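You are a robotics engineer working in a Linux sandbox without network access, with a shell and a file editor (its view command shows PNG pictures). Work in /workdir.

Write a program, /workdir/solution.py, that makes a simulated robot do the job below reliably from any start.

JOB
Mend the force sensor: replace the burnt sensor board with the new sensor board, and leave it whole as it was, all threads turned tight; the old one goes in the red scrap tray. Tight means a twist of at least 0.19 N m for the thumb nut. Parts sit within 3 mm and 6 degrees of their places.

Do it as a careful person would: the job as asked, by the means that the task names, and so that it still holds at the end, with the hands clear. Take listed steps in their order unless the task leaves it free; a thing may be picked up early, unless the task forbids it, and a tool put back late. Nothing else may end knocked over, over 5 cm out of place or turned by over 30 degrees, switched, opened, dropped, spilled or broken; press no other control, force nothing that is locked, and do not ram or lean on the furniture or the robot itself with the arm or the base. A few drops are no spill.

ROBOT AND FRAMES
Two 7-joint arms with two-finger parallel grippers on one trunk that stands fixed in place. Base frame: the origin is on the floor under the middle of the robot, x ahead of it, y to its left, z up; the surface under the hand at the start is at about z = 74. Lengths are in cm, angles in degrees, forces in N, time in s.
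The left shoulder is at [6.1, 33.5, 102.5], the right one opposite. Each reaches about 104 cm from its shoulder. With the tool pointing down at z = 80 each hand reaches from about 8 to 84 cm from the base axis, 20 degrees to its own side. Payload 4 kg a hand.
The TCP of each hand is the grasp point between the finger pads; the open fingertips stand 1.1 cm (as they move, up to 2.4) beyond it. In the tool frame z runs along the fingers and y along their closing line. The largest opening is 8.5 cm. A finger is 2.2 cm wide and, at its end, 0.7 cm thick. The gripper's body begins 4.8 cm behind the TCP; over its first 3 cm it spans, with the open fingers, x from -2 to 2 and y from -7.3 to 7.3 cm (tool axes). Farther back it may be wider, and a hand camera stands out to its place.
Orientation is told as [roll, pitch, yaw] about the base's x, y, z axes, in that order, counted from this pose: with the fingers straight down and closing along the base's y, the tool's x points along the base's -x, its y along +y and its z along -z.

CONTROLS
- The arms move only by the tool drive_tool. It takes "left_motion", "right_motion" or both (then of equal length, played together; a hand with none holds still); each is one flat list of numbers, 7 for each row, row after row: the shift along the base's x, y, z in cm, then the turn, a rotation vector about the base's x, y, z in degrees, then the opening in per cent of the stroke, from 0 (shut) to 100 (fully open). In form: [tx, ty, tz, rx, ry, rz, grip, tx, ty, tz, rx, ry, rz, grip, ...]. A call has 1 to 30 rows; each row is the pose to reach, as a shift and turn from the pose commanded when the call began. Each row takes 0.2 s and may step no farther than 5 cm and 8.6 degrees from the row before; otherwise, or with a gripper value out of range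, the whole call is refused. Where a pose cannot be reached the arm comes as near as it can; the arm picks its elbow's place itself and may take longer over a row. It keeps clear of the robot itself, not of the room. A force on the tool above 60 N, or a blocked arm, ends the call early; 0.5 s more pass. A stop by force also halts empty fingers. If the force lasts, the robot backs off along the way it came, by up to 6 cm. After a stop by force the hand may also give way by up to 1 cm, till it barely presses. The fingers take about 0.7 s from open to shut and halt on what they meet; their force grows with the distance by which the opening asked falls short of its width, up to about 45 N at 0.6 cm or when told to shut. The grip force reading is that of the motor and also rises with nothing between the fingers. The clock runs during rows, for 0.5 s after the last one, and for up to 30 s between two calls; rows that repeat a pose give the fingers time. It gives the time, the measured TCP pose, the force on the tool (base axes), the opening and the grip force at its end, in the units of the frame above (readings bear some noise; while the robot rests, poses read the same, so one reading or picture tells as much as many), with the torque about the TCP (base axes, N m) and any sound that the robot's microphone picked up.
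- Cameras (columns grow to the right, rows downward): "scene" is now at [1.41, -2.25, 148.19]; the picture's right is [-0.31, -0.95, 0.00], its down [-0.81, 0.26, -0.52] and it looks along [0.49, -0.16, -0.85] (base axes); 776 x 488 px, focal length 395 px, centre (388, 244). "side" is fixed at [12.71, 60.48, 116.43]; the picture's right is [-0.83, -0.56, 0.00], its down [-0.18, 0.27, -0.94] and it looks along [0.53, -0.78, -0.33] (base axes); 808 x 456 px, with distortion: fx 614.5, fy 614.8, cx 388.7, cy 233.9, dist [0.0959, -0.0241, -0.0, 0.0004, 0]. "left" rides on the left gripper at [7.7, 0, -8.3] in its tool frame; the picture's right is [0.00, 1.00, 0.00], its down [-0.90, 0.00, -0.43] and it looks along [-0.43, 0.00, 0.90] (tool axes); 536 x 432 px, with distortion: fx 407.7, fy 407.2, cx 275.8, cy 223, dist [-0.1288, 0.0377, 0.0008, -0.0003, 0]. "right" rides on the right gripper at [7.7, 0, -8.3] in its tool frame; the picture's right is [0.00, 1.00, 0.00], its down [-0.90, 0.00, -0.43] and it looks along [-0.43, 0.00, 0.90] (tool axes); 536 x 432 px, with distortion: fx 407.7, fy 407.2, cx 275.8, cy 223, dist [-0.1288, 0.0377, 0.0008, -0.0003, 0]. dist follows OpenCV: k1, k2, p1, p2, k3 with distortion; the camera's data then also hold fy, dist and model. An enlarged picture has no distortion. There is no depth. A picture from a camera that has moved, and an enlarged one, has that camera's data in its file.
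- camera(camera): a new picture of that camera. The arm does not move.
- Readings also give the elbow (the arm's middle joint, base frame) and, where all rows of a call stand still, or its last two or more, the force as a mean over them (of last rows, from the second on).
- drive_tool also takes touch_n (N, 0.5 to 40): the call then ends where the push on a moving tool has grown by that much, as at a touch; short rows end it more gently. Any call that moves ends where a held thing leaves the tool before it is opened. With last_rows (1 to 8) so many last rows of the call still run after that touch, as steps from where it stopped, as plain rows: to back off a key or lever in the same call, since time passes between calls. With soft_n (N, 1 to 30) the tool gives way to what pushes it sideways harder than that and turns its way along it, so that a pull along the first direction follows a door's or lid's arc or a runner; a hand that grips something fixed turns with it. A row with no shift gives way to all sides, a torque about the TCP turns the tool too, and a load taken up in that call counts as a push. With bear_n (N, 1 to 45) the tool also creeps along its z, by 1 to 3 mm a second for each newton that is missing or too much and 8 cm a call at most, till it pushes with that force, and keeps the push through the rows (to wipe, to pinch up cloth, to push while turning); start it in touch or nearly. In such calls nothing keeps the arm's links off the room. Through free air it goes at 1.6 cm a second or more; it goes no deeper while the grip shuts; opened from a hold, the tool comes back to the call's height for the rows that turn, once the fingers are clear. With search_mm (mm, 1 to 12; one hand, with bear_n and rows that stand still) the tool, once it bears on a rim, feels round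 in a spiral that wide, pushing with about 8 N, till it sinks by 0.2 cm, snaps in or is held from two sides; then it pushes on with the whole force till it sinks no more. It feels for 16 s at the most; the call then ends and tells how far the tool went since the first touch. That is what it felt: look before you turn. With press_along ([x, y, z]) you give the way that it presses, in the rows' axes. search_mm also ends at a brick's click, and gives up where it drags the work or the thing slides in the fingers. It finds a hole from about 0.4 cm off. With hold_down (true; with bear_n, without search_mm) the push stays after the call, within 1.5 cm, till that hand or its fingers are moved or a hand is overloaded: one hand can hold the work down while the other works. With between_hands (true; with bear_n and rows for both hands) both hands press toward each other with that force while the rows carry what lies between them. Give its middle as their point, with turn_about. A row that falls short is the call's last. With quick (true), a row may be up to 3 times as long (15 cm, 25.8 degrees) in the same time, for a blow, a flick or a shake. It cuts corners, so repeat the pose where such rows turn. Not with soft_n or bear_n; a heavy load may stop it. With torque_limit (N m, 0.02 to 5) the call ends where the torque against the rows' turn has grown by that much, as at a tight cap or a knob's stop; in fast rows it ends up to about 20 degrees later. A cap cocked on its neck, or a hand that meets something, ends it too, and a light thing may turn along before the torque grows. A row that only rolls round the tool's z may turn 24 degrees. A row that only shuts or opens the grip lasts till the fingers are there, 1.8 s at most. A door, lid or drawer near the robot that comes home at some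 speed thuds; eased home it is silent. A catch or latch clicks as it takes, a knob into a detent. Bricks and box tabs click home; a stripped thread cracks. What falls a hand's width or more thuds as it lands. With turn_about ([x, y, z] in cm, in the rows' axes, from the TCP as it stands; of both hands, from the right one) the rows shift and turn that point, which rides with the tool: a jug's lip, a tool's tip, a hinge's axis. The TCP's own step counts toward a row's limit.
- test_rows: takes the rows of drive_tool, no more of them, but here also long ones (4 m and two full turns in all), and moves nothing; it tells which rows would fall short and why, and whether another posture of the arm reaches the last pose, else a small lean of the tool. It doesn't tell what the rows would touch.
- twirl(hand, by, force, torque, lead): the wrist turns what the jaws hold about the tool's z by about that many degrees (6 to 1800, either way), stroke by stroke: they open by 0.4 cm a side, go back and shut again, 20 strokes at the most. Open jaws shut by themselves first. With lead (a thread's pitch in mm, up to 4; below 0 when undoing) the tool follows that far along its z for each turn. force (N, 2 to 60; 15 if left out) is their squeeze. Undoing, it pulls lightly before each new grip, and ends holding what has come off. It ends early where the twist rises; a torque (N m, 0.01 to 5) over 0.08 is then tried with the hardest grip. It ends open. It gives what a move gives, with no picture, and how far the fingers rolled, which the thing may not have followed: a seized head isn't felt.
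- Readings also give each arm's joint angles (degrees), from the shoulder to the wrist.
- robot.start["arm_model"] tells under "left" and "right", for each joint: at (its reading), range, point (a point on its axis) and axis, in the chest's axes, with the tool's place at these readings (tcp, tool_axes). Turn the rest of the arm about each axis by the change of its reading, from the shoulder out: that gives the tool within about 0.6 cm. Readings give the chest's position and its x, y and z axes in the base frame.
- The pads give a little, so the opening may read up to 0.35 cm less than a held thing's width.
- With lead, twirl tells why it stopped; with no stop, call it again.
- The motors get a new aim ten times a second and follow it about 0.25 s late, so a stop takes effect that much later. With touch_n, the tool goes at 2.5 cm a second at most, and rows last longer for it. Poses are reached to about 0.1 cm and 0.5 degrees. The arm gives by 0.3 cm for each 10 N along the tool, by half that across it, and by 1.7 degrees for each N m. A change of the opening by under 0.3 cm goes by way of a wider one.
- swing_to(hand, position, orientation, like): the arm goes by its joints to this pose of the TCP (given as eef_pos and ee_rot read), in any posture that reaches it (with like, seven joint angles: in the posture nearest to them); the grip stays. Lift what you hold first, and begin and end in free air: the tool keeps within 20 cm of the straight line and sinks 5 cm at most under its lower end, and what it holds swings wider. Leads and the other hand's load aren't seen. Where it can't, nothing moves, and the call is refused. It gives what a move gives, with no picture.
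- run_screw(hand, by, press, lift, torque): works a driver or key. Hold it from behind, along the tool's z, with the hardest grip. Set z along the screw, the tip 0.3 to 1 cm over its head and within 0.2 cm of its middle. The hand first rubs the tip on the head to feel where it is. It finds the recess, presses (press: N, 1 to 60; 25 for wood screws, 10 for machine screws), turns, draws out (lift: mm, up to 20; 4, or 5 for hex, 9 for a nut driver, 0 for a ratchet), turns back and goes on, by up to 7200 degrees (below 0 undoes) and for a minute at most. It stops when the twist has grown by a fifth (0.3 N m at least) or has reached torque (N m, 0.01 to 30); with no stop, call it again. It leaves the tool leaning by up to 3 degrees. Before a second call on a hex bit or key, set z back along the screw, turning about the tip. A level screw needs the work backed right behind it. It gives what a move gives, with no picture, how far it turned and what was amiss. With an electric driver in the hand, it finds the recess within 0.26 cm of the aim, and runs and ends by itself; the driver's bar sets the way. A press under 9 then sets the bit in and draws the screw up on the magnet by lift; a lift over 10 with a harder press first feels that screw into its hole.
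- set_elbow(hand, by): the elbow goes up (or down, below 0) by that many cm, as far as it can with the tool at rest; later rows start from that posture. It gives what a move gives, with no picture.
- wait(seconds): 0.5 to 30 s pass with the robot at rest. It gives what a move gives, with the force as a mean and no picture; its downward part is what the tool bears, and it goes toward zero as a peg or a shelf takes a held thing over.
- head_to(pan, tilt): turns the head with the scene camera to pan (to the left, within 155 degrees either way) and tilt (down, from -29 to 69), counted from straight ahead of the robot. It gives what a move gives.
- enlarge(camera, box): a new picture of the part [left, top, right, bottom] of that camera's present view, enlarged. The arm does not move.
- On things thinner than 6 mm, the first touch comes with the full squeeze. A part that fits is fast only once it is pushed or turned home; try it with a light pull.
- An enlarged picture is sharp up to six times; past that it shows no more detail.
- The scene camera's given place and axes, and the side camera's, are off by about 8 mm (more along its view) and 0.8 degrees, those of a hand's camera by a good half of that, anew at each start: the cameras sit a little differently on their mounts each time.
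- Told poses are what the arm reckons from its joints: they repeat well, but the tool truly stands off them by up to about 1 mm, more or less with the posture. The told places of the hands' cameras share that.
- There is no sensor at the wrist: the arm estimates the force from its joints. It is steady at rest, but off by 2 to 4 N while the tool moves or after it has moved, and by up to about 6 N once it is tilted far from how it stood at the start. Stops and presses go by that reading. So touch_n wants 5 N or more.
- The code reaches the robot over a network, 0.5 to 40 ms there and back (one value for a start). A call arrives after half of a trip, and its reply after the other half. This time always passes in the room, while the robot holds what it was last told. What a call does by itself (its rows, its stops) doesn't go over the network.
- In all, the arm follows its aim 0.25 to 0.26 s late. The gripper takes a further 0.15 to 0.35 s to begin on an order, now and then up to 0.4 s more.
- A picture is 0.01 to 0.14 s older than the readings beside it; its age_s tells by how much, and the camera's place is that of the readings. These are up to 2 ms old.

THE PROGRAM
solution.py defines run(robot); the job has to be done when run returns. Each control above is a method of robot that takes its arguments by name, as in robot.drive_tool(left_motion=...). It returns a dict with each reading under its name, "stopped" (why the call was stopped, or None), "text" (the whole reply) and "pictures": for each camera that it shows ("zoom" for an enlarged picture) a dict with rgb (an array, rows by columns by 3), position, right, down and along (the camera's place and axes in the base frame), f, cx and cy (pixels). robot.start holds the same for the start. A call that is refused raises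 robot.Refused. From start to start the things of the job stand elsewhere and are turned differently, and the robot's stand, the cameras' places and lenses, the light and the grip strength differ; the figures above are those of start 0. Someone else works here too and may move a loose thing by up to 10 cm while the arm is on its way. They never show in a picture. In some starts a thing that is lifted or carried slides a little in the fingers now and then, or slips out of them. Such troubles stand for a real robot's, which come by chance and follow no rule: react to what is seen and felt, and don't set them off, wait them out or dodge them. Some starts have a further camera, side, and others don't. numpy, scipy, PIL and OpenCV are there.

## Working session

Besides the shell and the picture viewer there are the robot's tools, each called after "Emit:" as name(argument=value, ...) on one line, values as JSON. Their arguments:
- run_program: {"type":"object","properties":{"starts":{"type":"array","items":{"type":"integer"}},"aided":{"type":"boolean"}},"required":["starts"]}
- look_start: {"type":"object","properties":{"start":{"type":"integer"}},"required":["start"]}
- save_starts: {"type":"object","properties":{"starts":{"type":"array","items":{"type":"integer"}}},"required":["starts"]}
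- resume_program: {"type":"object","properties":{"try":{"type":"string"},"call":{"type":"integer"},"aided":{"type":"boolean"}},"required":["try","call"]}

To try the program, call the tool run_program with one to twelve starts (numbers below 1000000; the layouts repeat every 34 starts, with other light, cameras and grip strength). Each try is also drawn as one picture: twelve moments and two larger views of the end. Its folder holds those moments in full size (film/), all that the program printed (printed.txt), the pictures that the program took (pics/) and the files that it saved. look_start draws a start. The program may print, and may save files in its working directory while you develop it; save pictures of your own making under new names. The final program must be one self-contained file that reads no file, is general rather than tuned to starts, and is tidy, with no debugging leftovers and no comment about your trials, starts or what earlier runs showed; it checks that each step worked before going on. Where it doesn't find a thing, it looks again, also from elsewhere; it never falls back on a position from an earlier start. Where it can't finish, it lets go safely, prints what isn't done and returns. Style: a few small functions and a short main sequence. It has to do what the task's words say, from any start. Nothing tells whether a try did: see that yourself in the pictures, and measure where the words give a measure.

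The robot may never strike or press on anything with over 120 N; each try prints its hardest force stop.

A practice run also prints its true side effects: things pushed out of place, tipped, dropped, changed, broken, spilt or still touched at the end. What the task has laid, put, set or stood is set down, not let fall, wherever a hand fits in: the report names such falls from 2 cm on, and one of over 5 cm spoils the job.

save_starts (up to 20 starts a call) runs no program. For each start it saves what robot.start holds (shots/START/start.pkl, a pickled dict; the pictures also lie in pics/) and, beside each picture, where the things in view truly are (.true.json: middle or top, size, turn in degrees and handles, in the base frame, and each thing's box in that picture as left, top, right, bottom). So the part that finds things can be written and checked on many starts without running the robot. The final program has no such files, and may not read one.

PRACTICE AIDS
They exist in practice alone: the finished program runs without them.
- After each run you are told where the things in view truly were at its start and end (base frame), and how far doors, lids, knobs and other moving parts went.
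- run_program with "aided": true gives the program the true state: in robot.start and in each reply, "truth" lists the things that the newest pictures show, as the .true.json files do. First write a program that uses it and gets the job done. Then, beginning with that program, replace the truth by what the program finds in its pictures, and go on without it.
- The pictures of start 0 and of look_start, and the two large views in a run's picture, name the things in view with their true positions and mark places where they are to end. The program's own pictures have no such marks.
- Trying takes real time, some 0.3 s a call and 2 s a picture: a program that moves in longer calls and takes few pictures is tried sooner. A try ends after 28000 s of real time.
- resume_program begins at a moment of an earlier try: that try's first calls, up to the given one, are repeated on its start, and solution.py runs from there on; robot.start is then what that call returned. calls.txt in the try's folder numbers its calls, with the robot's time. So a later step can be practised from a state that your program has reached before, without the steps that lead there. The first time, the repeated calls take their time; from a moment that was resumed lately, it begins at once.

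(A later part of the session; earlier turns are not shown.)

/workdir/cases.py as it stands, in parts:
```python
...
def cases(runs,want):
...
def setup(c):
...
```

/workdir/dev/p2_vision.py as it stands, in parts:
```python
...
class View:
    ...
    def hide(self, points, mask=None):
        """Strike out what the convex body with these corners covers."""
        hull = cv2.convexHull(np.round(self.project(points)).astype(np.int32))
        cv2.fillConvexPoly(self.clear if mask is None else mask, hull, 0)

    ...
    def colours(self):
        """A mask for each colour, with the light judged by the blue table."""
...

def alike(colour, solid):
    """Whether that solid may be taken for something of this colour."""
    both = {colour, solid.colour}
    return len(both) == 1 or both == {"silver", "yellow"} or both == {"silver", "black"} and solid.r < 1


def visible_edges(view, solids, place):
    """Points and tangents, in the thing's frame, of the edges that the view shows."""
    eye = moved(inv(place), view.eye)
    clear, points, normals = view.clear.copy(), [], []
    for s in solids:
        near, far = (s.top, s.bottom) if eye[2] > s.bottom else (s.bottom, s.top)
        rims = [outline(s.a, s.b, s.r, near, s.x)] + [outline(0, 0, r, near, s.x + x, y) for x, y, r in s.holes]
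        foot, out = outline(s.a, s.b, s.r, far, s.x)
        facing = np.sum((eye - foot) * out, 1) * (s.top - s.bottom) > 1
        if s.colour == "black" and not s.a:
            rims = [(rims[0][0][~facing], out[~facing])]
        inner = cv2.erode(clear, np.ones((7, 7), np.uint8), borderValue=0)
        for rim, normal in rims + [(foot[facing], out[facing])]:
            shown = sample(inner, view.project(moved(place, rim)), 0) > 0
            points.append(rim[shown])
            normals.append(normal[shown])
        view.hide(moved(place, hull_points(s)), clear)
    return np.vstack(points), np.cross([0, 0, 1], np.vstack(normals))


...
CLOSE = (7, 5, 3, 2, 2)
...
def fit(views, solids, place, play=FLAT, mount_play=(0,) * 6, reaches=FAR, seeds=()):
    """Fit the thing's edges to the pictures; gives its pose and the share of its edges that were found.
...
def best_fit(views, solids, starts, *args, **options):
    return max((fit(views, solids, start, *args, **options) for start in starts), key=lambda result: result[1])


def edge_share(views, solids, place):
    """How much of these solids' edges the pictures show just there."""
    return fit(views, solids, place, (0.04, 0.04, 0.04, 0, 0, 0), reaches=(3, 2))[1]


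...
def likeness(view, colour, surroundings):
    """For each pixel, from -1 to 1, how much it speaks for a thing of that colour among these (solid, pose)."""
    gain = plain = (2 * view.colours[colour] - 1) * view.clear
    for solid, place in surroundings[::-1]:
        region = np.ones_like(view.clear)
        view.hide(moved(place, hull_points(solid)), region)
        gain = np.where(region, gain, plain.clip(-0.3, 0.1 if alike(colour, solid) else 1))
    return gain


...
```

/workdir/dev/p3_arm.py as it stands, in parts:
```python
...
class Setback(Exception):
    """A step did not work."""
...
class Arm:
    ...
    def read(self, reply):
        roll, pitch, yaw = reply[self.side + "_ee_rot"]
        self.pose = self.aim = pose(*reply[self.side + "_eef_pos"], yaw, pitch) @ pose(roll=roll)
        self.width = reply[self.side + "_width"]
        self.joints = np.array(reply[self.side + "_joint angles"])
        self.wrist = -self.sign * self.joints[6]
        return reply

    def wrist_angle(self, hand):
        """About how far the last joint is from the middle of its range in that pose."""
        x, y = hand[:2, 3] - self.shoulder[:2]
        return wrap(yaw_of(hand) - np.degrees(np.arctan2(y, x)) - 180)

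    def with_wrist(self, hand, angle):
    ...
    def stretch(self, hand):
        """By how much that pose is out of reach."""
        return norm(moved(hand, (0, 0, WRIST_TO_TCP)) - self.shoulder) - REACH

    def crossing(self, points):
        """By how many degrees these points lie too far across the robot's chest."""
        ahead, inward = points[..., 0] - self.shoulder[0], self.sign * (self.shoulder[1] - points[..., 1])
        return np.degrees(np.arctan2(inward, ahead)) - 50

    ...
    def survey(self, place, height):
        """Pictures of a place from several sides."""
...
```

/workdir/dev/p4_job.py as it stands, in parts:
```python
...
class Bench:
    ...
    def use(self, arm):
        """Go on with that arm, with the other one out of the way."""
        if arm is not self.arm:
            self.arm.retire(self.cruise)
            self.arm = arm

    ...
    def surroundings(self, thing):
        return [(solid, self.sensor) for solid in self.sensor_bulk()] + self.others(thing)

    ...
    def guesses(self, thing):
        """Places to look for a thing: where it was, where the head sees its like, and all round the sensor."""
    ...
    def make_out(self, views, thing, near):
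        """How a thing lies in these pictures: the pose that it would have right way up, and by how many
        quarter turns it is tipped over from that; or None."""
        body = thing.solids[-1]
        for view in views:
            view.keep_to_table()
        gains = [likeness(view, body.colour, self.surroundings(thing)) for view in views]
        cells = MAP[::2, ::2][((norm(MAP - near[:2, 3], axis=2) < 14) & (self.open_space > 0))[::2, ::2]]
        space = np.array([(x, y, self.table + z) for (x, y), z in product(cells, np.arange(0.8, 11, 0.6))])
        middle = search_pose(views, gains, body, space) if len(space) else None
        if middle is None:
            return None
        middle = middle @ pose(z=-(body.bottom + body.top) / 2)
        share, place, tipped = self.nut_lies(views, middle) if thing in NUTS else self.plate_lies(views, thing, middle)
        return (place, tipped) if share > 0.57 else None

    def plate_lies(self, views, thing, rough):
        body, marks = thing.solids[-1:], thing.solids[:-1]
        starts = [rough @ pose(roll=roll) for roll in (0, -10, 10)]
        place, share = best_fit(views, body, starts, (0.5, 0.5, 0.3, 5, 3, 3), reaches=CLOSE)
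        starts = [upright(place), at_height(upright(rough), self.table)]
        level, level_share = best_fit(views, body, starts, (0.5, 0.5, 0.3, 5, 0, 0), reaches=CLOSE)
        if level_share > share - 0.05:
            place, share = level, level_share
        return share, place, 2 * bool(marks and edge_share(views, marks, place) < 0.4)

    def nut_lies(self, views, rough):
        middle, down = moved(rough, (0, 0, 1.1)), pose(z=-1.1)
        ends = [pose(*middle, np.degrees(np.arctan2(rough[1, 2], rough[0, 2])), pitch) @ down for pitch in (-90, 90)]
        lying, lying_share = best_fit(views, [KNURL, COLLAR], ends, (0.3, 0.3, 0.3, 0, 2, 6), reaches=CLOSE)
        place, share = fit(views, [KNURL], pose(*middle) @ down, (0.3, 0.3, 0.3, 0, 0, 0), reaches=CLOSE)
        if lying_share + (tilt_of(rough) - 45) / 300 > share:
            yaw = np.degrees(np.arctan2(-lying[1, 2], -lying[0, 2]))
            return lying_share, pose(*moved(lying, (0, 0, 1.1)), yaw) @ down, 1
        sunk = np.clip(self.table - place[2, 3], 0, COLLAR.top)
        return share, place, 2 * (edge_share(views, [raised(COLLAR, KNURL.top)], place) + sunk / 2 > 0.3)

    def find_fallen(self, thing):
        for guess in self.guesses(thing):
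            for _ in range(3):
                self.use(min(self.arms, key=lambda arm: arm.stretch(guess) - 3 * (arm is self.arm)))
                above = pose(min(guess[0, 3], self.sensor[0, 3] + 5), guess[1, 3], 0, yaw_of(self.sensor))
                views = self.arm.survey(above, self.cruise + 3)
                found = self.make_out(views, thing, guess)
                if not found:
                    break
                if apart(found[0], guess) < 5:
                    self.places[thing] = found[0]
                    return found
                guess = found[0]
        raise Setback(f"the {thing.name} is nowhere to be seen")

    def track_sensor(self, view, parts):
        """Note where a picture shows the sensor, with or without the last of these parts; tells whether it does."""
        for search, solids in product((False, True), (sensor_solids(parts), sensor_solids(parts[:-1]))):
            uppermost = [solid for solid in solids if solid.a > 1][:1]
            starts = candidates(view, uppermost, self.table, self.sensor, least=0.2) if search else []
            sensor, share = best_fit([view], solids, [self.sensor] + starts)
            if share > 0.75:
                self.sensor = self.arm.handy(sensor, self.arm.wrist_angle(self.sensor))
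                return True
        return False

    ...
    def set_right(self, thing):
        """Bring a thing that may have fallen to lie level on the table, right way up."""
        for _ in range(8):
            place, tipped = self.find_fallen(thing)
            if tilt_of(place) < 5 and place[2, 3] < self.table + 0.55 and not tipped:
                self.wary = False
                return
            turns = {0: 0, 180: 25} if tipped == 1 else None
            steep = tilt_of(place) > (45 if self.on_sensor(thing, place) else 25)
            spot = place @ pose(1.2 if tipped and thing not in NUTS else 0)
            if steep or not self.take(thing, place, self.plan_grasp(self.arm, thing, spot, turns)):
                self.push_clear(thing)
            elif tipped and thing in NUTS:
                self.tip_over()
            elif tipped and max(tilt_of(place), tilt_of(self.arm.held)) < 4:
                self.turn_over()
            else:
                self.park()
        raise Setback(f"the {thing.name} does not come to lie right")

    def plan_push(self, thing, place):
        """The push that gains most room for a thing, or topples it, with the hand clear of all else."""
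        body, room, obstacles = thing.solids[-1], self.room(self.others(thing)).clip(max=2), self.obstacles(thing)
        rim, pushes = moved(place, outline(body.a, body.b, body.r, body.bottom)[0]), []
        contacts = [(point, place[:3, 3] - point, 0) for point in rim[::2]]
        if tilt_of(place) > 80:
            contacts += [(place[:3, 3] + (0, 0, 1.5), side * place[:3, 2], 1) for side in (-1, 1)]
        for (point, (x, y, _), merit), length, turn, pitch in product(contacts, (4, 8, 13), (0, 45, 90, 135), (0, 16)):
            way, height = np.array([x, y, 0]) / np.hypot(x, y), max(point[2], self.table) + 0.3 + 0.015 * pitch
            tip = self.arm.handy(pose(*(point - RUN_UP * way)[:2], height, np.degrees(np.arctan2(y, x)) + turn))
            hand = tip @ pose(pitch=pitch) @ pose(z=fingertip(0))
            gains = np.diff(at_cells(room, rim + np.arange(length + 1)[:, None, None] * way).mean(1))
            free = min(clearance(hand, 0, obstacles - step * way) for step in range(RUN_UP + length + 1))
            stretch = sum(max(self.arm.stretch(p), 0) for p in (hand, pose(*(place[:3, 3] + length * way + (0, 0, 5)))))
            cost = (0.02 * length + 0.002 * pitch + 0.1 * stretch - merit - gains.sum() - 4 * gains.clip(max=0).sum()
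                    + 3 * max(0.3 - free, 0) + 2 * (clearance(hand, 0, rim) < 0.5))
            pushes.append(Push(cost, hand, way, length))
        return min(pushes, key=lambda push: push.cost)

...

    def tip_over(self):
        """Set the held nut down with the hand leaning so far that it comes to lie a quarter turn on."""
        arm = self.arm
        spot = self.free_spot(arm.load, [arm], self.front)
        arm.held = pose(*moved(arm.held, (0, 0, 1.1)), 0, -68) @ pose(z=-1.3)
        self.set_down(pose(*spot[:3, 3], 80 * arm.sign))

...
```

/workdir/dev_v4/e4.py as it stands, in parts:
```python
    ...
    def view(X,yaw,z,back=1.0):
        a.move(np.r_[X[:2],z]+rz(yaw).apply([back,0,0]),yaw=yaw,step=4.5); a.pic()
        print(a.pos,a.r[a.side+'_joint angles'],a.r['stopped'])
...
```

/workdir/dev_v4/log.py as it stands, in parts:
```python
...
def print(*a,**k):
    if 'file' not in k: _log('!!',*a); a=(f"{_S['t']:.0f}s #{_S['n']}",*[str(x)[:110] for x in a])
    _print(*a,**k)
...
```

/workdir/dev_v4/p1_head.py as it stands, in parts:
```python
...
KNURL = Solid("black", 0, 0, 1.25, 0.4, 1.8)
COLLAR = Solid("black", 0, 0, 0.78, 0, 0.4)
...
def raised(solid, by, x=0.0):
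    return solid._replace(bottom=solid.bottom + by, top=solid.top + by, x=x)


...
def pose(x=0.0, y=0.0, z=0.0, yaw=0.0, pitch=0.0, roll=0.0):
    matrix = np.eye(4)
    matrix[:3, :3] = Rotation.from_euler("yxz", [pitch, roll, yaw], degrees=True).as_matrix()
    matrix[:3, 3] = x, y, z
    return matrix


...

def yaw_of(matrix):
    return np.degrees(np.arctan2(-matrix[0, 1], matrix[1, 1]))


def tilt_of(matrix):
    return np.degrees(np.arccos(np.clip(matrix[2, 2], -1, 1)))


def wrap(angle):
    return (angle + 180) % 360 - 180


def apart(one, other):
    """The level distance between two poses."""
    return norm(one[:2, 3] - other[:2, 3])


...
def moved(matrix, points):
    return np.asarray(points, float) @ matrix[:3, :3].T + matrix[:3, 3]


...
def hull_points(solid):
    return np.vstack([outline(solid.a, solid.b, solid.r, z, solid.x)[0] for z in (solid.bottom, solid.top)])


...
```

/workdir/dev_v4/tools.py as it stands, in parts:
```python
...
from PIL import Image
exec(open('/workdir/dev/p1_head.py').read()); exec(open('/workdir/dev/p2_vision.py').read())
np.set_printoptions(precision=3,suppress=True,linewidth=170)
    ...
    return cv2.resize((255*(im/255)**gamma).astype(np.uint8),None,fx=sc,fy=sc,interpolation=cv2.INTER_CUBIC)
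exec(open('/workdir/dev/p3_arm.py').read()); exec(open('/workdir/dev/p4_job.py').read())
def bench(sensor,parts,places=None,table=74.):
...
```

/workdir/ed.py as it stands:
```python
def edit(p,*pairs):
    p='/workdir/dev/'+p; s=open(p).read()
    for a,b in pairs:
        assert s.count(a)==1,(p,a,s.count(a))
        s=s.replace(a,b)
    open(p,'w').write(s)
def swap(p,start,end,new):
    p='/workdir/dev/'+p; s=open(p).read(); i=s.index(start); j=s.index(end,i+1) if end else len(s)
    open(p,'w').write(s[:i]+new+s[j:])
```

```bash
cd /workdir && cat > /tmp/e.py <<'EOF'
from ed import *
swap('p4_job.py','    def nut_lies(','    def track_sensor(','''    def nut_lies(self, views, rough):
        """A nut rests on either face, on its side, or aslant on the edges of its collar and its knurl."""
        middle, down = moved(rough, (0, 0, 1.1)), pose(z=-1.1)
        if tilt_of(rough) < 31:
            place, share = fit(views, [KNURL], pose(*middle) @ down, (0.3, 0.3, 0.3, 0, 0, 0), reaches=CLOSE)
            sunk = np.clip(self.table - place[2, 3], 0, COLLAR.top)
            return share, place, 180 * (edge_share(views, [raised(COLLAR, KNURL.top)], place) + sunk / 2 > 0.3)
        pitches = (-90, 90) if tilt_of(rough) > 57 else (39,)
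        starts = [pose(*middle, heading(rough[:, 2]), pitch) @ down for pitch in pitches]
        lying, share = best_fit(views, [KNURL, COLLAR], starts, (0.3, 0.3, 0.3, 0, 2, 6), reaches=CLOSE)
        return share, pose(*moved(lying, (0, 0, 1.1)), heading(-lying[:, 2])) @ down, tilt_of(lying)

    def find_fallen(self, thing):
        """Look for a thing that may lie anyhow, from several sides; gives what make_out() gives."""
        found = None
        for guess in self.guesses(thing):
            for _ in range(3):
                self.use(min(self.arms, key=lambda arm: arm.stretch(guess) - 3 * (arm is self.arm)))
                above = pose(min(guess[0, 3], self.sensor[0, 3] + 5), guess[1, 3], 0, yaw_of(self.sensor))
                found = self.make_out(self.arm.survey(above, self.cruise + 3), thing, guess) or found
                if not found or apart(found[0], guess) < 5:
                    break
                guess = found[0]
            if found:
                self.places[thing] = found[0]
                return found
        raise Setback(f"the {thing.name} is nowhere to be seen")

''')
edit('p4_job.py',("""and by how many
        quarter turns it is tipped over from that; or None.""","""and by how many
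        degrees it is tipped over from that; or None."""),
("return share, place, 2 * bool(","return share, place, 180 * bool("),
("{0: 0, 180: 25} if tipped == 1 else None","{0: 0, 180: 25} if 0 < tipped < 180 else None"),
("                self.tip_over()\n","                self.tip_over(min(tipped, 68))\n"),
('''    def tip_over(self):
        """Set the held nut down with the hand leaning so far that it comes to lie a quarter turn on."""
''','''    def tip_over(self, lean):
        """Set the held nut down with the hand leaning by that much, so that it comes to lie on its next side."""
'''),("(0, 0, 1.1)), 0, -68)","(0, 0, 1.1)), 0, -lean)"),
("height, np.degrees(np.arctan2(y, x)) + turn))","height, heading(way) + turn))"))
edit('p1_head.py',('''def yaw_of(matrix):
    return np.degrees(np.arctan2(-matrix[0, 1], matrix[1, 1]))
''','''def heading(vector):
    return np.degrees(np.arctan2(vector[1], vector[0]))


def yaw_of(matrix):
    return wrap(heading(matrix[:, 1]) - 90)
'''))
edit('p3_arm.py',("""        x, y = hand[:2, 3] - self.shoulder[:2]
        return wrap(yaw_of(hand) - np.degrees(np.arctan2(y, x)) - 180)
""","""        return wrap(yaw_of(hand) - heading(self.shoulder - hand[:3, 3]))
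"""),("return np.degrees(np.arctan2(inward, ahead)) - 50","return heading((ahead, inward)) - 50"))
swap('p2_vision.py','def alike(','def visible_edges(','''def alike(colour, solid):
    """Whether that solid, or the soot on it, may be taken for something of this colour."""
    both = {colour, solid.colour}
    return (len(both) == 1 or both == {"silver", "yellow"} or both == {"silver", "black"} and solid.r < 1
            or (colour, solid.colour) == ("black", "brown"))


''')
EOF
PYTHONPATH=. python3 /tmp/e.py; cat > t7.py <<'EOF'
exec(open('cases.py').read())
from multiprocessing import Pool
old=likeness
def mk(neg,pos):
  def new(view, colour, surroundings):
    plain = (2 * view.colours[colour] - 1) * view.clear
    mirrored = view.colours["table"] * view.clear * (colour == "silver")
    gain = plain + neg * mirrored
    for solid, place in surroundings[::-1]:
        region = np.ones_like(view.clear)
        view.hide(moved(place, hull_points(solid)), region)
        gain = np.where(region, gain, plain.clip(-0.3, 0.1 if alike(colour, solid) else 1) + pos*mirrored)
    return gain
  return new
def job(c):
    global likeness
    b,vs,near,tr=setup(c); out=[]
    for likeness in (old,mk(0,1.3),mk(.7,1.3)):
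        r=b.make_out(vs,c['thing'],near)
        out.append('None' if r is None else f'{norm(moved(r[0],(0,0,.9))-tr[0]):.1f} {tilt_of(r[0]):.0f} {r[1]}')
        out[-1]+=f" ({LAST['total']/LAST['area']:.2f} {LAST['wider']/LAST['area']:.2f} e{norm(LAST['x'][:3]-tr[0]):.1f})"
    return c['run'][1:3]+c['run'][9:],c['n'],tr[2],round(norm(tr[0][:2]-near[:2,3])),' | '.join(out)
cs=[c for c in cases(['019','027'],'tool') if c['n']<460 or c['run']!='027_start1']
for r in Pool(2).map(job,cs): print(*r)
EOF
time python3 t7.py
```

```text
1912 694 0 1 0.1 0 0 (0.95 0.70 e0.3) | 0.1 0 0 (0.95 0.70 e0.3) | 0.1 0 0 (0.95 0.87 e0.2)
1916 175 0 1 0.1 0 0 (0.94 0.64 e0.2) | 0.1 0 0 (0.94 0.64 e0.2) | 0.1 0 0 (0.94 0.86 e0.2)
1916 672 180 1 0.8 0 180 (0.95 0.65 e0.6) | 0.8 0 180 (0.95 0.65 e0.6) | 0.8 0 180 (0.95 0.85 e0.7)
1916 704 0 1 0.1 0 0 (0.94 0.65 e0.3) | 0.1 0 0 (0.94 0.65 e0.3) | 0.1 0 0 (0.95 0.86 e0.2)
1916 727 0 1 0.1 0 0 (0.95 0.66 e0.2) | 0.1 0 0 (0.95 0.66 e0.2) | 0.1 0 0 (0.94 0.85 e0.1)
1918 232 180 1 0.7 0 180 (0.95 0.68 e0.6) | 0.7 0 180 (0.95 0.68 e0.5) | 0.7 0 180 (0.94 0.87 e0.8)
1918 253 180 2 0.7 0 180 (0.95 0.66 e0.6) | 0.7 0 180 (0.95 0.66 e0.6) | 0.7 0 180 (0.95 0.85 e0.8)
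1918 286 0 1 0.1 0 0 (0.96 0.69 e0.3) | 0.1 0 0 (0.96 0.69 e0.3) | 0.1 0 0 (0.96 0.89 e0.1)
1918 564 0 1 0.1 0 0 (0.97 0.69 e0.3) | 0.1 0 0 (0.97 0.69 e0.3) | 0.1 0 0 (0.97 0.90 e0.2)
1920 175 0 1 0.1 0 0 (0.95 0.67 e0.2) | 0.1 0 0 (0.95 0.67 e0.2) | 0.1 0 0 (0.96 0.88 e0.2)
1921 236 0 1 0.2 0 0 (0.95 0.66 e0.3) | 0.2 0 0 (0.95 0.66 e0.3) | 0.2 0 0 (0.95 0.87 e0.2)
271 208 71 11 None (0.08 0.04 e4.8) | None (0.26 0.21 e4.5) | 0.1 71 0 (0.51 0.44 e0.4)
271 220 71 10 None (0.29 0.13 e0.5) | 0.6 67 180 (0.29 0.13 e0.6) | None (0.42 0.36 e1.5)
271 232 71 1 None (0.19 0.08 e1.6) | None (0.49 0.41 e1.3) | 0.2 72 0 (0.50 0.43 e0.7)
271 244 71 20 None (0.58 0.47 e31.5) | None (0.58 0.47 e31.5) | None (0.60 0.56 e31.4)
271 257 71 23 None (0.00 -0.00 e10.7) | None (0.71 0.69 e30.5) | None (0.70 0.71 e30.0)
271 269 71 19 None (0.00 -0.01 e31.6) | None (0.13 0.04 e4.0) | None (0.28 0.24 e7.1)
271 282 71 17 None (0.00 -0.02 e20.1) | None (0.64 0.60 e1.9) | None (0.40 0.38 e0.9)
271 297 71 11 None (0.09 0.05 e4.7) | None (0.27 0.22 e4.5) | 0.2 71 0 (0.52 0.45 e0.4)
271 309 71 10 None (0.30 0.13 e0.6) | None (0.31 0.13 e0.6) | None (0.42 0.36 e1.5)
271 321 71 21 None (0.60 0.48 e31.5) | None (0.60 0.48 e31.5) | None (0.62 0.58 e31.4)
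271 334 71 23 None (0.00 -0.00 e10.7) | None (0.68 0.65 e30.1) | None (0.69 0.70 e30.0)
271 346 71 19 None (0.01 -0.05 e7.1) | None (0.14 0.04 e4.1) | None (0.20 0.18 e4.9)
271 359 71 17 None (0.00 -0.07 e20.0) | None (0.53 0.41 e2.5) | None (0.41 0.39 e0.4)
271 374 71 11 None (0.09 0.05 e4.7) | None (0.25 0.20 e4.5) | None (0.37 0.33 e2.3)
271 386 71 10 0.6 67 180 (0.30 0.13 e0.6) | 0.6 67 180 (0.30 0.13 e0.6) | None (0.42 0.36 e1.5)
271 398 71 1 None (0.19 0.09 e1.6) | None (0.49 0.41 e1.3) | 0.2 72 0 (0.51 0.44 e0.7)
271 410 71 21 None (0.61 0.49 e31.5) | None (0.61 0.49 e31.5) | None (0.59 0.53 e32.1)
271 424 71 23 None (0.00 -0.00 e11.3) | None (0.71 0.70 e30.5) | None (0.70 0.70 e30.0)
271 436 71 19 None (0.00 -0.04 e5.3) | None (0.13 0.07 e3.8) | None (0.27 0.23 e6.6)
271 449 71 17 None (0.00 -0.04 e20.7) | None (0.46 0.42 e0.5) | None (0.40 0.38 e0.7)
2710 193 180 2 0.8 0 180 (0.94 0.64 e0.7) | 0.8 0 180 (0.94 0.64 e0.6) | 0.8 0 180 (0.94 0.77 e0.6)
2710 229 0 0 0.0 0 0 (0.95 0.66 e0.2) | 0.0 0 0 (0.95 0.66 e0.2) | 0.0 0 0 (0.95 0.87 e0.1)
2710 486 0 1 0.1 0 0 (0.95 0.65 e0.2) | 0.1 0 0 (0.95 0.66 e0.2) | 0.1 0 0 (0.95 0.86 e0.1)
2714 196 15 2 0.2 14 0 (0.92 0.65 e0.2) | 0.2 14 0 (0.92 0.65 e0.2) | 0.2 15 0 (0.92 0.81 e0.2)
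2714 220 0 1 0.1 0 0 (0.94 0.65 e0.2) | 0.1 0 0 (0.94 0.65 e0.2) | 0.1 0 0 (0.95 0.86 e0.1)
2714 426 176 1 0.7 4 180 (0.93 0.66 e0.6) | 0.7 4 180 (0.93 0.66 e0.6) | 0.7 4 180 (0.93 0.83 e0.6)
2714 462 0 1 0.2 0 0 (0.94 0.64 e0.2) | 0.2 0 0 (0.94 0.64 e0.2) | 0.2 0 0 (0.94 0.85 e0.2)
2717 209 0 0 0.1 0 0 (0.94 0.64 e0.2) | 0.1 0 0 (0.94 0.64 e0.3) | 0.1 0 0 (0.94 0.85 e0.1)
2723 690 180 1 0.8 0 180 (0.94 0.64 e0.6) | 0.8 0 180 (0.94 0.64 e0.6) | 0.8 0 180 (0.94 0.84 e0.7)
2723 726 0 1 0.1 0 0 (0.94 0.64 e0.1) | 0.1 0 0 (0.94 0.64 e0.1) | 0.1 0 0 (0.95 0.86 e0.1)
2726 593 27 3 0.2 27 0 (0.90 0.64 e0.1) | 0.2 27 0 (0.91 0.65 e0.2) | 0.2 27 0 (0.89 0.78 e0.3)
2726 612 0 1 0.1 0 0 (0.95 0.66 e0.2) | 0.1 0 0 (0.95 0.66 e0.2) | 0.1 0 0 (0.95 0.86 e0.1)
277 385 15 0 0.1 14 0 (0.92 0.66 e0.2) | 0.1 14 0 (0.92 0.66 e0.2) | 0.1 14 0 (0.91 0.79 e0.1)
277 409 0 0 0.1 0 0 (0.95 0.67 e0.2) | 0.1 0 0 (0.95 0.67 e0.2) | 0.1 0 0 (0.95 0.86 e0.1)
real	3m0.537s
user	5m27.878s
sys	0m0.749s
```

```bash
cd /workdir && cat > /tmp/e.py <<'EOF'
from ed import *
edit('p2_vision.py',('''among these (solid, pose)."""
    gain = plain = (2 * view.colours[colour] - 1) * view.clear
''','''among these (solid, pose).

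    Silver that stands steep mirrors the table."""
    plain = (2 * view.colours[colour] - 1) * view.clear
    mirrored = view.colours["table"] * view.clear * (colour == "silver")
    gain = plain + 0.7 * mirrored
'''),("0.1 if alike(colour, solid) else 1))","0.1 if alike(colour, solid) else 1) + 1.3 * mirrored)"))
EOF
PYTHONPATH=. python3 /tmp/e.py; cat > t6.py <<'EOF'
exec(open('cases.py').read())
from multiprocessing import Pool
def job(c):
    b,vs,near,tr=setup(c); r=b.make_out(vs,c['thing'],near)
    if r is None or abs(r[1]-tr[2])>8: return tr[2],c['run'][1:3]+c['run'][9:],c['n'],r and round(r[1])
cs=[c for c in cases(['027'],'nut') if c['old'] is not None]
print(len(cs),[r for r in Pool(2).map(job,cs) if r])
EOF
python3 t6.py; ./build.sh log drop
```

```text
32 [(153, '273', 631, 0)]
1408 solution.py
```

Emit:
run_program(starts=[1,7,2,5,9,11,13,19], aided=true)

```text
start 1: the program ran to its end; ended at 3327 s after 1968 calls; force stops 0; side effects: fs seal on the floor; picture: runs/028_start1/film.png
truly, at the start (base frame, cm): new sensor board middle [62.2, -21.7, 74.5], turned 172.0 degrees; spacer frame middle [69.5, -5.0, 78.5], turned -90.0 degrees; measuring cross middle [69.5, -5.0, 79.6], turned -90.0 degrees; dust seal middle [69.5, -5.0, 80.6], turned -90.0 degrees; tool plate middle [69.5, -5.0, 82.0], turned -90.0 degrees; thumb nut middle [69.5, -1.2, 83.0], turned -90.0 degrees; thumb nut middle [69.5, -8.8, 83.0], turned -90.0 degrees; burnt sensor board middle [69.5, -5.0, 77.5], turned -90.0 degrees; red scrap tray top [81.0, 25.0, 74.4], turned -90.0 degrees; tennis ball middle [76.7, -38.5, 77.7], turned -116.0 degrees; white dish middle [76.7, -38.5, 75.2], turned -116.0 degrees; sensor housing middle [69.5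, -5.0, 78.5], turned -90.0 degrees; red scrap tray middle [81.0, 25.0, 75.5], turned -90.0 degrees
truly, at the end (base frame, cm): new sensor board middle [69.5, -5.0, 77.5], turned 89.0 degrees; spacer frame middle [69.5, -5.0, 78.5], turned -91.0 degrees; measuring cross middle [69.4, -5.0, 79.6], turned 90.0 degrees; dust seal middle [-99.6, -62.1, 0.4], turned 9.0 degrees; tool plate middle [64.5, -33.5, 74.9], turned -91.0 degrees; thumb nut middle [61.2, 6.6, 74.9], turned 66.0 degrees; thumb nut middle [69.8, -14.7, 74.9], turned 133.0 degrees; burnt sensor board middle [81.2, 25.0, 74.9], turned -90.0 degrees; red scrap tray top [81.0, 25.0, 74.4], turned -90.0 degrees
1251s #682 Setback: the dust seal is nowhere to be seen
1421s #788 Setback: the dust seal is nowhere to be seen
1598s #896 Setback: the dust seal is nowhere to be seen
1773s #1002 Setback: the dust seal is nowhere to be seen
1951s #1110 Setback: the dust seal is nowhere to be seen
2122s #1216 Setback: the dust seal is nowhere to be seen
2296s #1324 Setback: the dust seal is nowhere to be seen
2469s #1431 Setback: the dust seal is nowhere to be seen
2637s #1538 Setback: the dust seal is nowhere to be seen
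2805s #1645 Setback: the dust seal is nowhere to be seen
2974s #1752 Setback: the dust seal is nowhere to be seen
3147s #1859 Setback: the dust seal is nowhere to be seen
3319s #1966 Setback: the dust seal is nowhere to be seen
3327s #1968 Not done: put on the dust seal; put on the tool plate; screw the first thumb nut tight; screw the second thumb nut tight
real 2774

start 7: the program ran to its end; ended at 1182 s after 697 calls; force stops 0; side effects: none; picture: runs/028_start7/film.png
truly, at the start (base frame, cm): new sensor board middle [46.1, -21.8, 74.5], turned -100.0 degrees; spacer frame middle [54.5, -10.0, 78.5], turned -90.0 degrees; measuring cross middle [54.5, -10.0, 79.6], turned -90.0 degrees; dust seal middle [54.5, -10.0, 80.6], turned -90.0 degrees; tool plate middle [54.5, -10.0, 82.0], turned -90.0 degrees; thumb nut middle [54.5, -6.2, 83.0], turned -90.0 degrees; thumb nut middle [54.5, -13.8, 83.0], turned -90.0 degrees; burnt sensor board middle [54.5, -10.0, 77.5], turned -90.0 degrees; red scrap tray top [66.0, 20.0, 74.4], turned -90.0 degrees; tennis ball middle [56.5, -46.2, 77.7], turned -107.0 degrees; white dish middle [56.5, -46.2, 75.2], turned -107.0 degrees; sensor housing middle [54.5, -10.0, 78.5], turned -90.0 degrees; leaflet middle [76.3, -14.2, 87.3], turned -83.0 degrees; red scrap tray middle [66.0, 20.0, 75.5], turned -90.0 degrees
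truly, at the end (base frame, cm): new sensor board middle [54.3, -9.9, 77.5], turned -91.0 degrees; spacer frame middle [54.3, -9.9, 78.5], turned -91.0 degrees; measuring cross middle [54.3, -9.9, 79.6], turned -91.0 degrees; dust seal middle [54.3, -9.9, 80.6], turned -91.0 degrees; tool plate middle [54.3, -9.9, 82.0], turned -90.0 degrees; thumb nut middle [54.3, -6.1, 83.7], turned 70.0 degrees; thumb nut middle [54.2, -13.7, 83.7], turned 178.0 degrees; burnt sensor board middle [66.1, 20.0, 74.9], turned -90.0 degrees; red scrap tray top [66.0, 20.0, 74.4], turned -90.0 degrees; tennis ball middle [56.5, -46.2, 77.7], turned -107.0 degrees; white dish middle [56.5, -46.2, 75.2], turned -107.0 degrees
1177s #696 The force sensor is mended.
real 1133

start 2: the program ran to its end; ended at 1103 s after 626 calls; force stops 0; side effects: none; picture: runs/028_start2/film.png
truly, at the start (base frame, cm): new sensor board middle [63.2, -17.9, 74.5], turned 53.0 degrees; spacer frame middle [69.5, -5.0, 78.5], turned -90.0 degrees; measuring cross middle [69.5, -5.0, 79.6], turned -90.0 degrees; dust seal middle [69.5, -5.0, 80.6], turned -90.0 degrees; tool plate middle [69.5, -5.0, 82.0], turned -90.0 degrees; thumb nut middle [69.5, -1.2, 83.0], turned -90.0 degrees; thumb nut middle [69.5, -8.8, 83.0], turned -90.0 degrees; burnt sensor board middle [69.5, -5.0, 77.5], turned -90.0 degrees; red scrap tray top [81.0, 25.0, 74.4], turned -90.0 degrees; sensor housing middle [69.5, -5.0, 78.5], turned -90.0 degrees
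truly, at the end (base frame, cm): new sensor board middle [69.6, -5.0, 77.5], turned 90.0 degrees; spacer frame middle [69.6, -5.0, 78.5], turned -90.0 degrees; measuring cross middle [69.6, -5.0, 79.6], turned -90.0 degrees; dust seal middle [69.6, -5.0, 80.6], turned -90.0 degrees; tool plate middle [69.6, -5.0, 82.0], turned -90.0 degrees; thumb nut middle [69.5, -1.2, 83.7], turned -114.0 degrees; thumb nut middle [69.6, -8.8, 83.7], turned -146.0 degrees; burnt sensor board middle [81.0, 25.0, 74.9], turned -89.0 degrees; red scrap tray top [81.0, 25.0, 74.4], turned -90.0 degrees
1098s #625 The force sensor is mended.
real 1084

start 5: the program ran to its end; ended at 1020 s after 574 calls; force stops 0; side effects: none; picture: runs/028_start5/film.png
truly, at the start (base frame, cm): new sensor board middle [64.9, -30.2, 74.5], turned 84.0 degrees; spacer frame middle [69.5, -5.0, 78.5], turned -90.0 degrees; measuring cross middle [69.5, -5.0, 79.6], turned -90.0 degrees; dust seal middle [69.5, -5.0, 80.6], turned -90.0 degrees; tool plate middle [69.5, -5.0, 82.0], turned -90.0 degrees; thumb nut middle [69.5, -1.2, 83.0], turned -90.0 degrees; thumb nut middle [69.5, -8.8, 83.0], turned -90.0 degrees; burnt sensor board middle [69.5, -5.0, 77.5], turned -90.0 degrees; red scrap tray top [81.0, 25.0, 74.4], turned -90.0 degrees; sensor housing middle [69.5, -5.0, 78.5], turned -90.0 degrees; red scrap tray middle [81.0, 25.0, 75.5], turned -90.0 degrees
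truly, at the end (base frame, cm): new sensor board middle [69.3, -5.0, 77.5], turned 90.0 degrees; spacer frame middle [69.3, -5.0, 78.5], turned -90.0 degrees; measuring cross middle [69.3, -5.0, 79.6], turned -89.0 degrees; dust seal middle [69.3, -5.0, 80.6], turned -90.0 degrees; tool plate middle [69.3, -5.0, 82.0], turned -90.0 degrees; thumb nut middle [69.3, -1.2, 83.7], turned 23.0 degrees; thumb nut middle [69.4, -8.8, 83.7], turned -3.0 degrees; burnt sensor board middle [80.9, 25.0, 74.9], turned -90.0 degrees; red scrap tray top [81.0, 25.0, 74.4], turned -90.0 degrees
1011s #572 The force sensor is mended.
real 1011

start 9: the program ran to its end; ended at 1064 s after 620 calls; force stops 0; side effects: none; picture: runs/028_start9/film.png
truly, at the start (base frame, cm): new sensor board middle [54.5, -21.6, 74.5], turned -43.0 degrees; spacer frame middle [59.5, -10.0, 78.5], turned -90.0 degrees; measuring cross middle [59.5, -10.0, 79.6], turned -90.0 degrees; dust seal middle [59.5, -10.0, 80.6], turned -90.0 degrees; tool plate middle [59.5, -10.0, 82.0], turned -90.0 degrees; thumb nut middle [59.5, -6.2, 83.0], turned -90.0 degrees; thumb nut middle [59.5, -13.8, 83.0], turned -90.0 degrees; burnt sensor board middle [59.5, -10.0, 77.5], turned -90.0 degrees; red scrap tray top [71.0, 20.0, 74.4], turned -90.0 degrees; sensor housing middle [59.5, -10.0, 78.5], turned -90.0 degrees; red scrap tray middle [71.0, 20.0, 75.5], turned -90.0 degrees; tennis ball middle [62.1, -47.1, 77.7], turned -81.0 degrees; white dish middle [62.1, -47.1, 75.2], turned -81.0 degrees
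truly, at the end (base frame, cm): new sensor board middle [59.5, -10.0, 77.5], turned 90.0 degrees; spacer frame middle [59.5, -10.0, 78.5], turned -90.0 degrees; measuring cross middle [59.5, -10.0, 79.6], turned -90.0 degrees; dust seal middle [59.5, -10.1, 80.6], turned -90.0 degrees; tool plate middle [59.5, -10.1, 82.0], turned -90.0 degrees; thumb nut middle [59.5, -6.3, 83.7], turned -67.0 degrees; thumb nut middle [59.5, -13.9, 83.7], turned -30.0 degrees; burnt sensor board middle [70.8, 20.0, 74.9], turned -90.0 degrees; red scrap tray top [71.0, 20.0, 74.4], turned -90.0 degrees; tennis ball middle [62.1, -47.1, 77.7], turned -81.0 degrees; white dish middle [62.1, -47.1, 75.2], turned -81.0 degrees
1059s #619 The force sensor is mended.
real 1012

start 11: the program ran to its end; ended at 1452 s after 826 calls; force stops 0; side effects: none; picture: runs/028_start11/film.png
truly, at the start (base frame, cm): new sensor board middle [67.0, -15.0, 74.5], turned -32.0 degrees; spacer frame middle [64.5, 0.0, 78.5], turned -90.0 degrees; measuring cross middle [64.5, 0.0, 79.6], turned -90.0 degrees; dust seal middle [64.5, 0.0, 80.6], turned -90.0 degrees; tool plate middle [64.5, 0.0, 82.0], turned -90.0 degrees; thumb nut middle [64.5, 3.8, 83.0], turned -90.0 degrees; thumb nut middle [64.5, -3.8, 83.0], turned -90.0 degrees; burnt sensor board middle [64.5, 0.0, 77.5], turned -90.0 degrees; red scrap tray top [76.0, 30.0, 74.4], turned -90.0 degrees; sensor housing middle [64.5, 0.0, 78.5], turned -90.0 degrees
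truly, at the end (base frame, cm): new sensor board middle [64.4, 0.0, 77.5], turned -89.0 degrees; spacer frame middle [64.4, 0.0, 78.5], turned -89.0 degrees; measuring cross middle [64.4, 0.0, 79.6], turned -89.0 degrees; dust seal middle [64.4, 0.0, 80.6], turned -89.0 degrees; tool plate middle [64.4, 0.0, 82.0], turned 91.0 degrees; thumb nut middle [64.4, 3.8, 83.7], turned -178.0 degrees; thumb nut middle [64.5, -3.8, 83.7], turned -170.0 degrees; burnt sensor board middle [75.9, 30.0, 74.9], turned -90.0 degrees; red scrap tray top [76.0, 30.0, 74.4], turned -90.0 degrees
454s #223 Setback: the fingers missed the second thumb nut
537s #272 Setback: something lies where the second thumb nut was to go
544s #277 Setback: something lies where the second thumb nut was to go
548s #282 Setback: something lies where the second thumb nut was to go
1448s #825 The force sensor is mended.
real 1333

start 13: the program ran to its end; ended at 1243 s after 702 calls; force stops 0; side effects: none; picture: runs/028_start13/film.png
truly, at the start (base frame, cm): new sensor board middle [62.2, -18.6, 74.5], turned 94.0 degrees; spacer frame middle [69.5, -5.0, 78.5], turned -90.0 degrees; measuring cross middle [69.5, -5.0, 79.6], turned -90.0 degrees; dust seal middle [69.5, -5.0, 80.6], turned -90.0 degrees; tool plate middle [69.5, -5.0, 82.0], turned -90.0 degrees; thumb nut middle [69.5, -1.2, 83.0], turned -90.0 degrees; thumb nut middle [69.5, -8.8, 83.0], turned -90.0 degrees; burnt sensor board middle [69.5, -5.0, 77.5], turned -90.0 degrees; red scrap tray top [81.0, 25.0, 74.4], turned -90.0 degrees; tennis ball middle [73.1, -39.2, 77.7], turned -75.0 degrees; white dish middle [73.1, -39.2, 75.2], turned -75.0 degrees; sensor housing middle [69.5,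 -5.0, 78.5], turned -90.0 degrees
truly, at the end (base frame, cm): new sensor board middle [69.6, -5.0, 77.5], turned -90.0 degrees; spacer frame middle [69.6, -5.0, 78.5], turned -90.0 degrees; measuring cross middle [69.6, -5.0, 79.6], turned -90.0 degrees; dust seal middle [69.6, -5.0, 80.6], turned 90.0 degrees; tool plate middle [69.6, -5.0, 82.0], turned 90.0 degrees; thumb nut middle [69.5, -1.2, 83.7], turned 67.0 degrees; thumb nut middle [69.6, -8.8, 83.7], turned 29.0 degrees; burnt sensor board middle [81.3, 25.2, 74.9], turned -90.0 degrees; red scrap tray top [81.0, 25.0, 74.4], turned -90.0 degrees; tennis ball middle [73.1, -39.2, 77.7], turned -75.0 degrees
1238s #701 The force sensor is mended.
real 1212

start 19: the program ran to its end; ended at 1147 s after 671 calls; force stops 0; side effects: none; picture: runs/028_start19/film.png
truly, at the start (base frame, cm): new sensor board middle [74.5, 6.2, 74.5], turned -57.0 degrees; spacer frame middle [64.5, 5.0, 78.5], turned -90.0 degrees; measuring cross middle [64.5, 5.0, 79.6], turned -90.0 degrees; dust seal middle [64.5, 5.0, 80.6], turned -90.0 degrees; tool plate middle [64.5, 5.0, 82.0], turned -90.0 degrees; thumb nut middle [64.5, 8.8, 83.0], turned -90.0 degrees; thumb nut middle [64.5, 1.2, 83.0], turned -90.0 degrees; burnt sensor board middle [64.5, 5.0, 77.5], turned -90.0 degrees; red scrap tray top [76.0, 35.0, 74.4], turned -90.0 degrees; sensor housing middle [64.5, 5.0, 78.5], turned -90.0 degrees; tennis ball middle [77.1, -30.0, 77.7], turned -124.0 degrees; white dish middle [77.1, -30.0, 75.2], turned -124.0 degrees
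truly, at the end (base frame, cm): new sensor board middle [64.6, 5.0, 77.5], turned -91.0 degrees; spacer frame middle [64.6, 5.0, 78.5], turned 89.0 degrees; measuring cross middle [64.6, 5.0, 79.6], turned -91.0 degrees; dust seal middle [64.6, 5.0, 80.6], turned -91.0 degrees; tool plate middle [64.6, 5.0, 82.0], turned -91.0 degrees; thumb nut middle [64.6, 8.8, 83.7], turned -72.0 degrees; thumb nut middle [64.6, 1.2, 83.7], turned 13.0 degrees; burnt sensor board middle [76.1, 35.0, 74.9], turned 91.0 degrees; red scrap tray top [76.0, 35.0, 74.4], turned -90.0 degrees
1144s #670 The force sensor is mended.
real 1146
```

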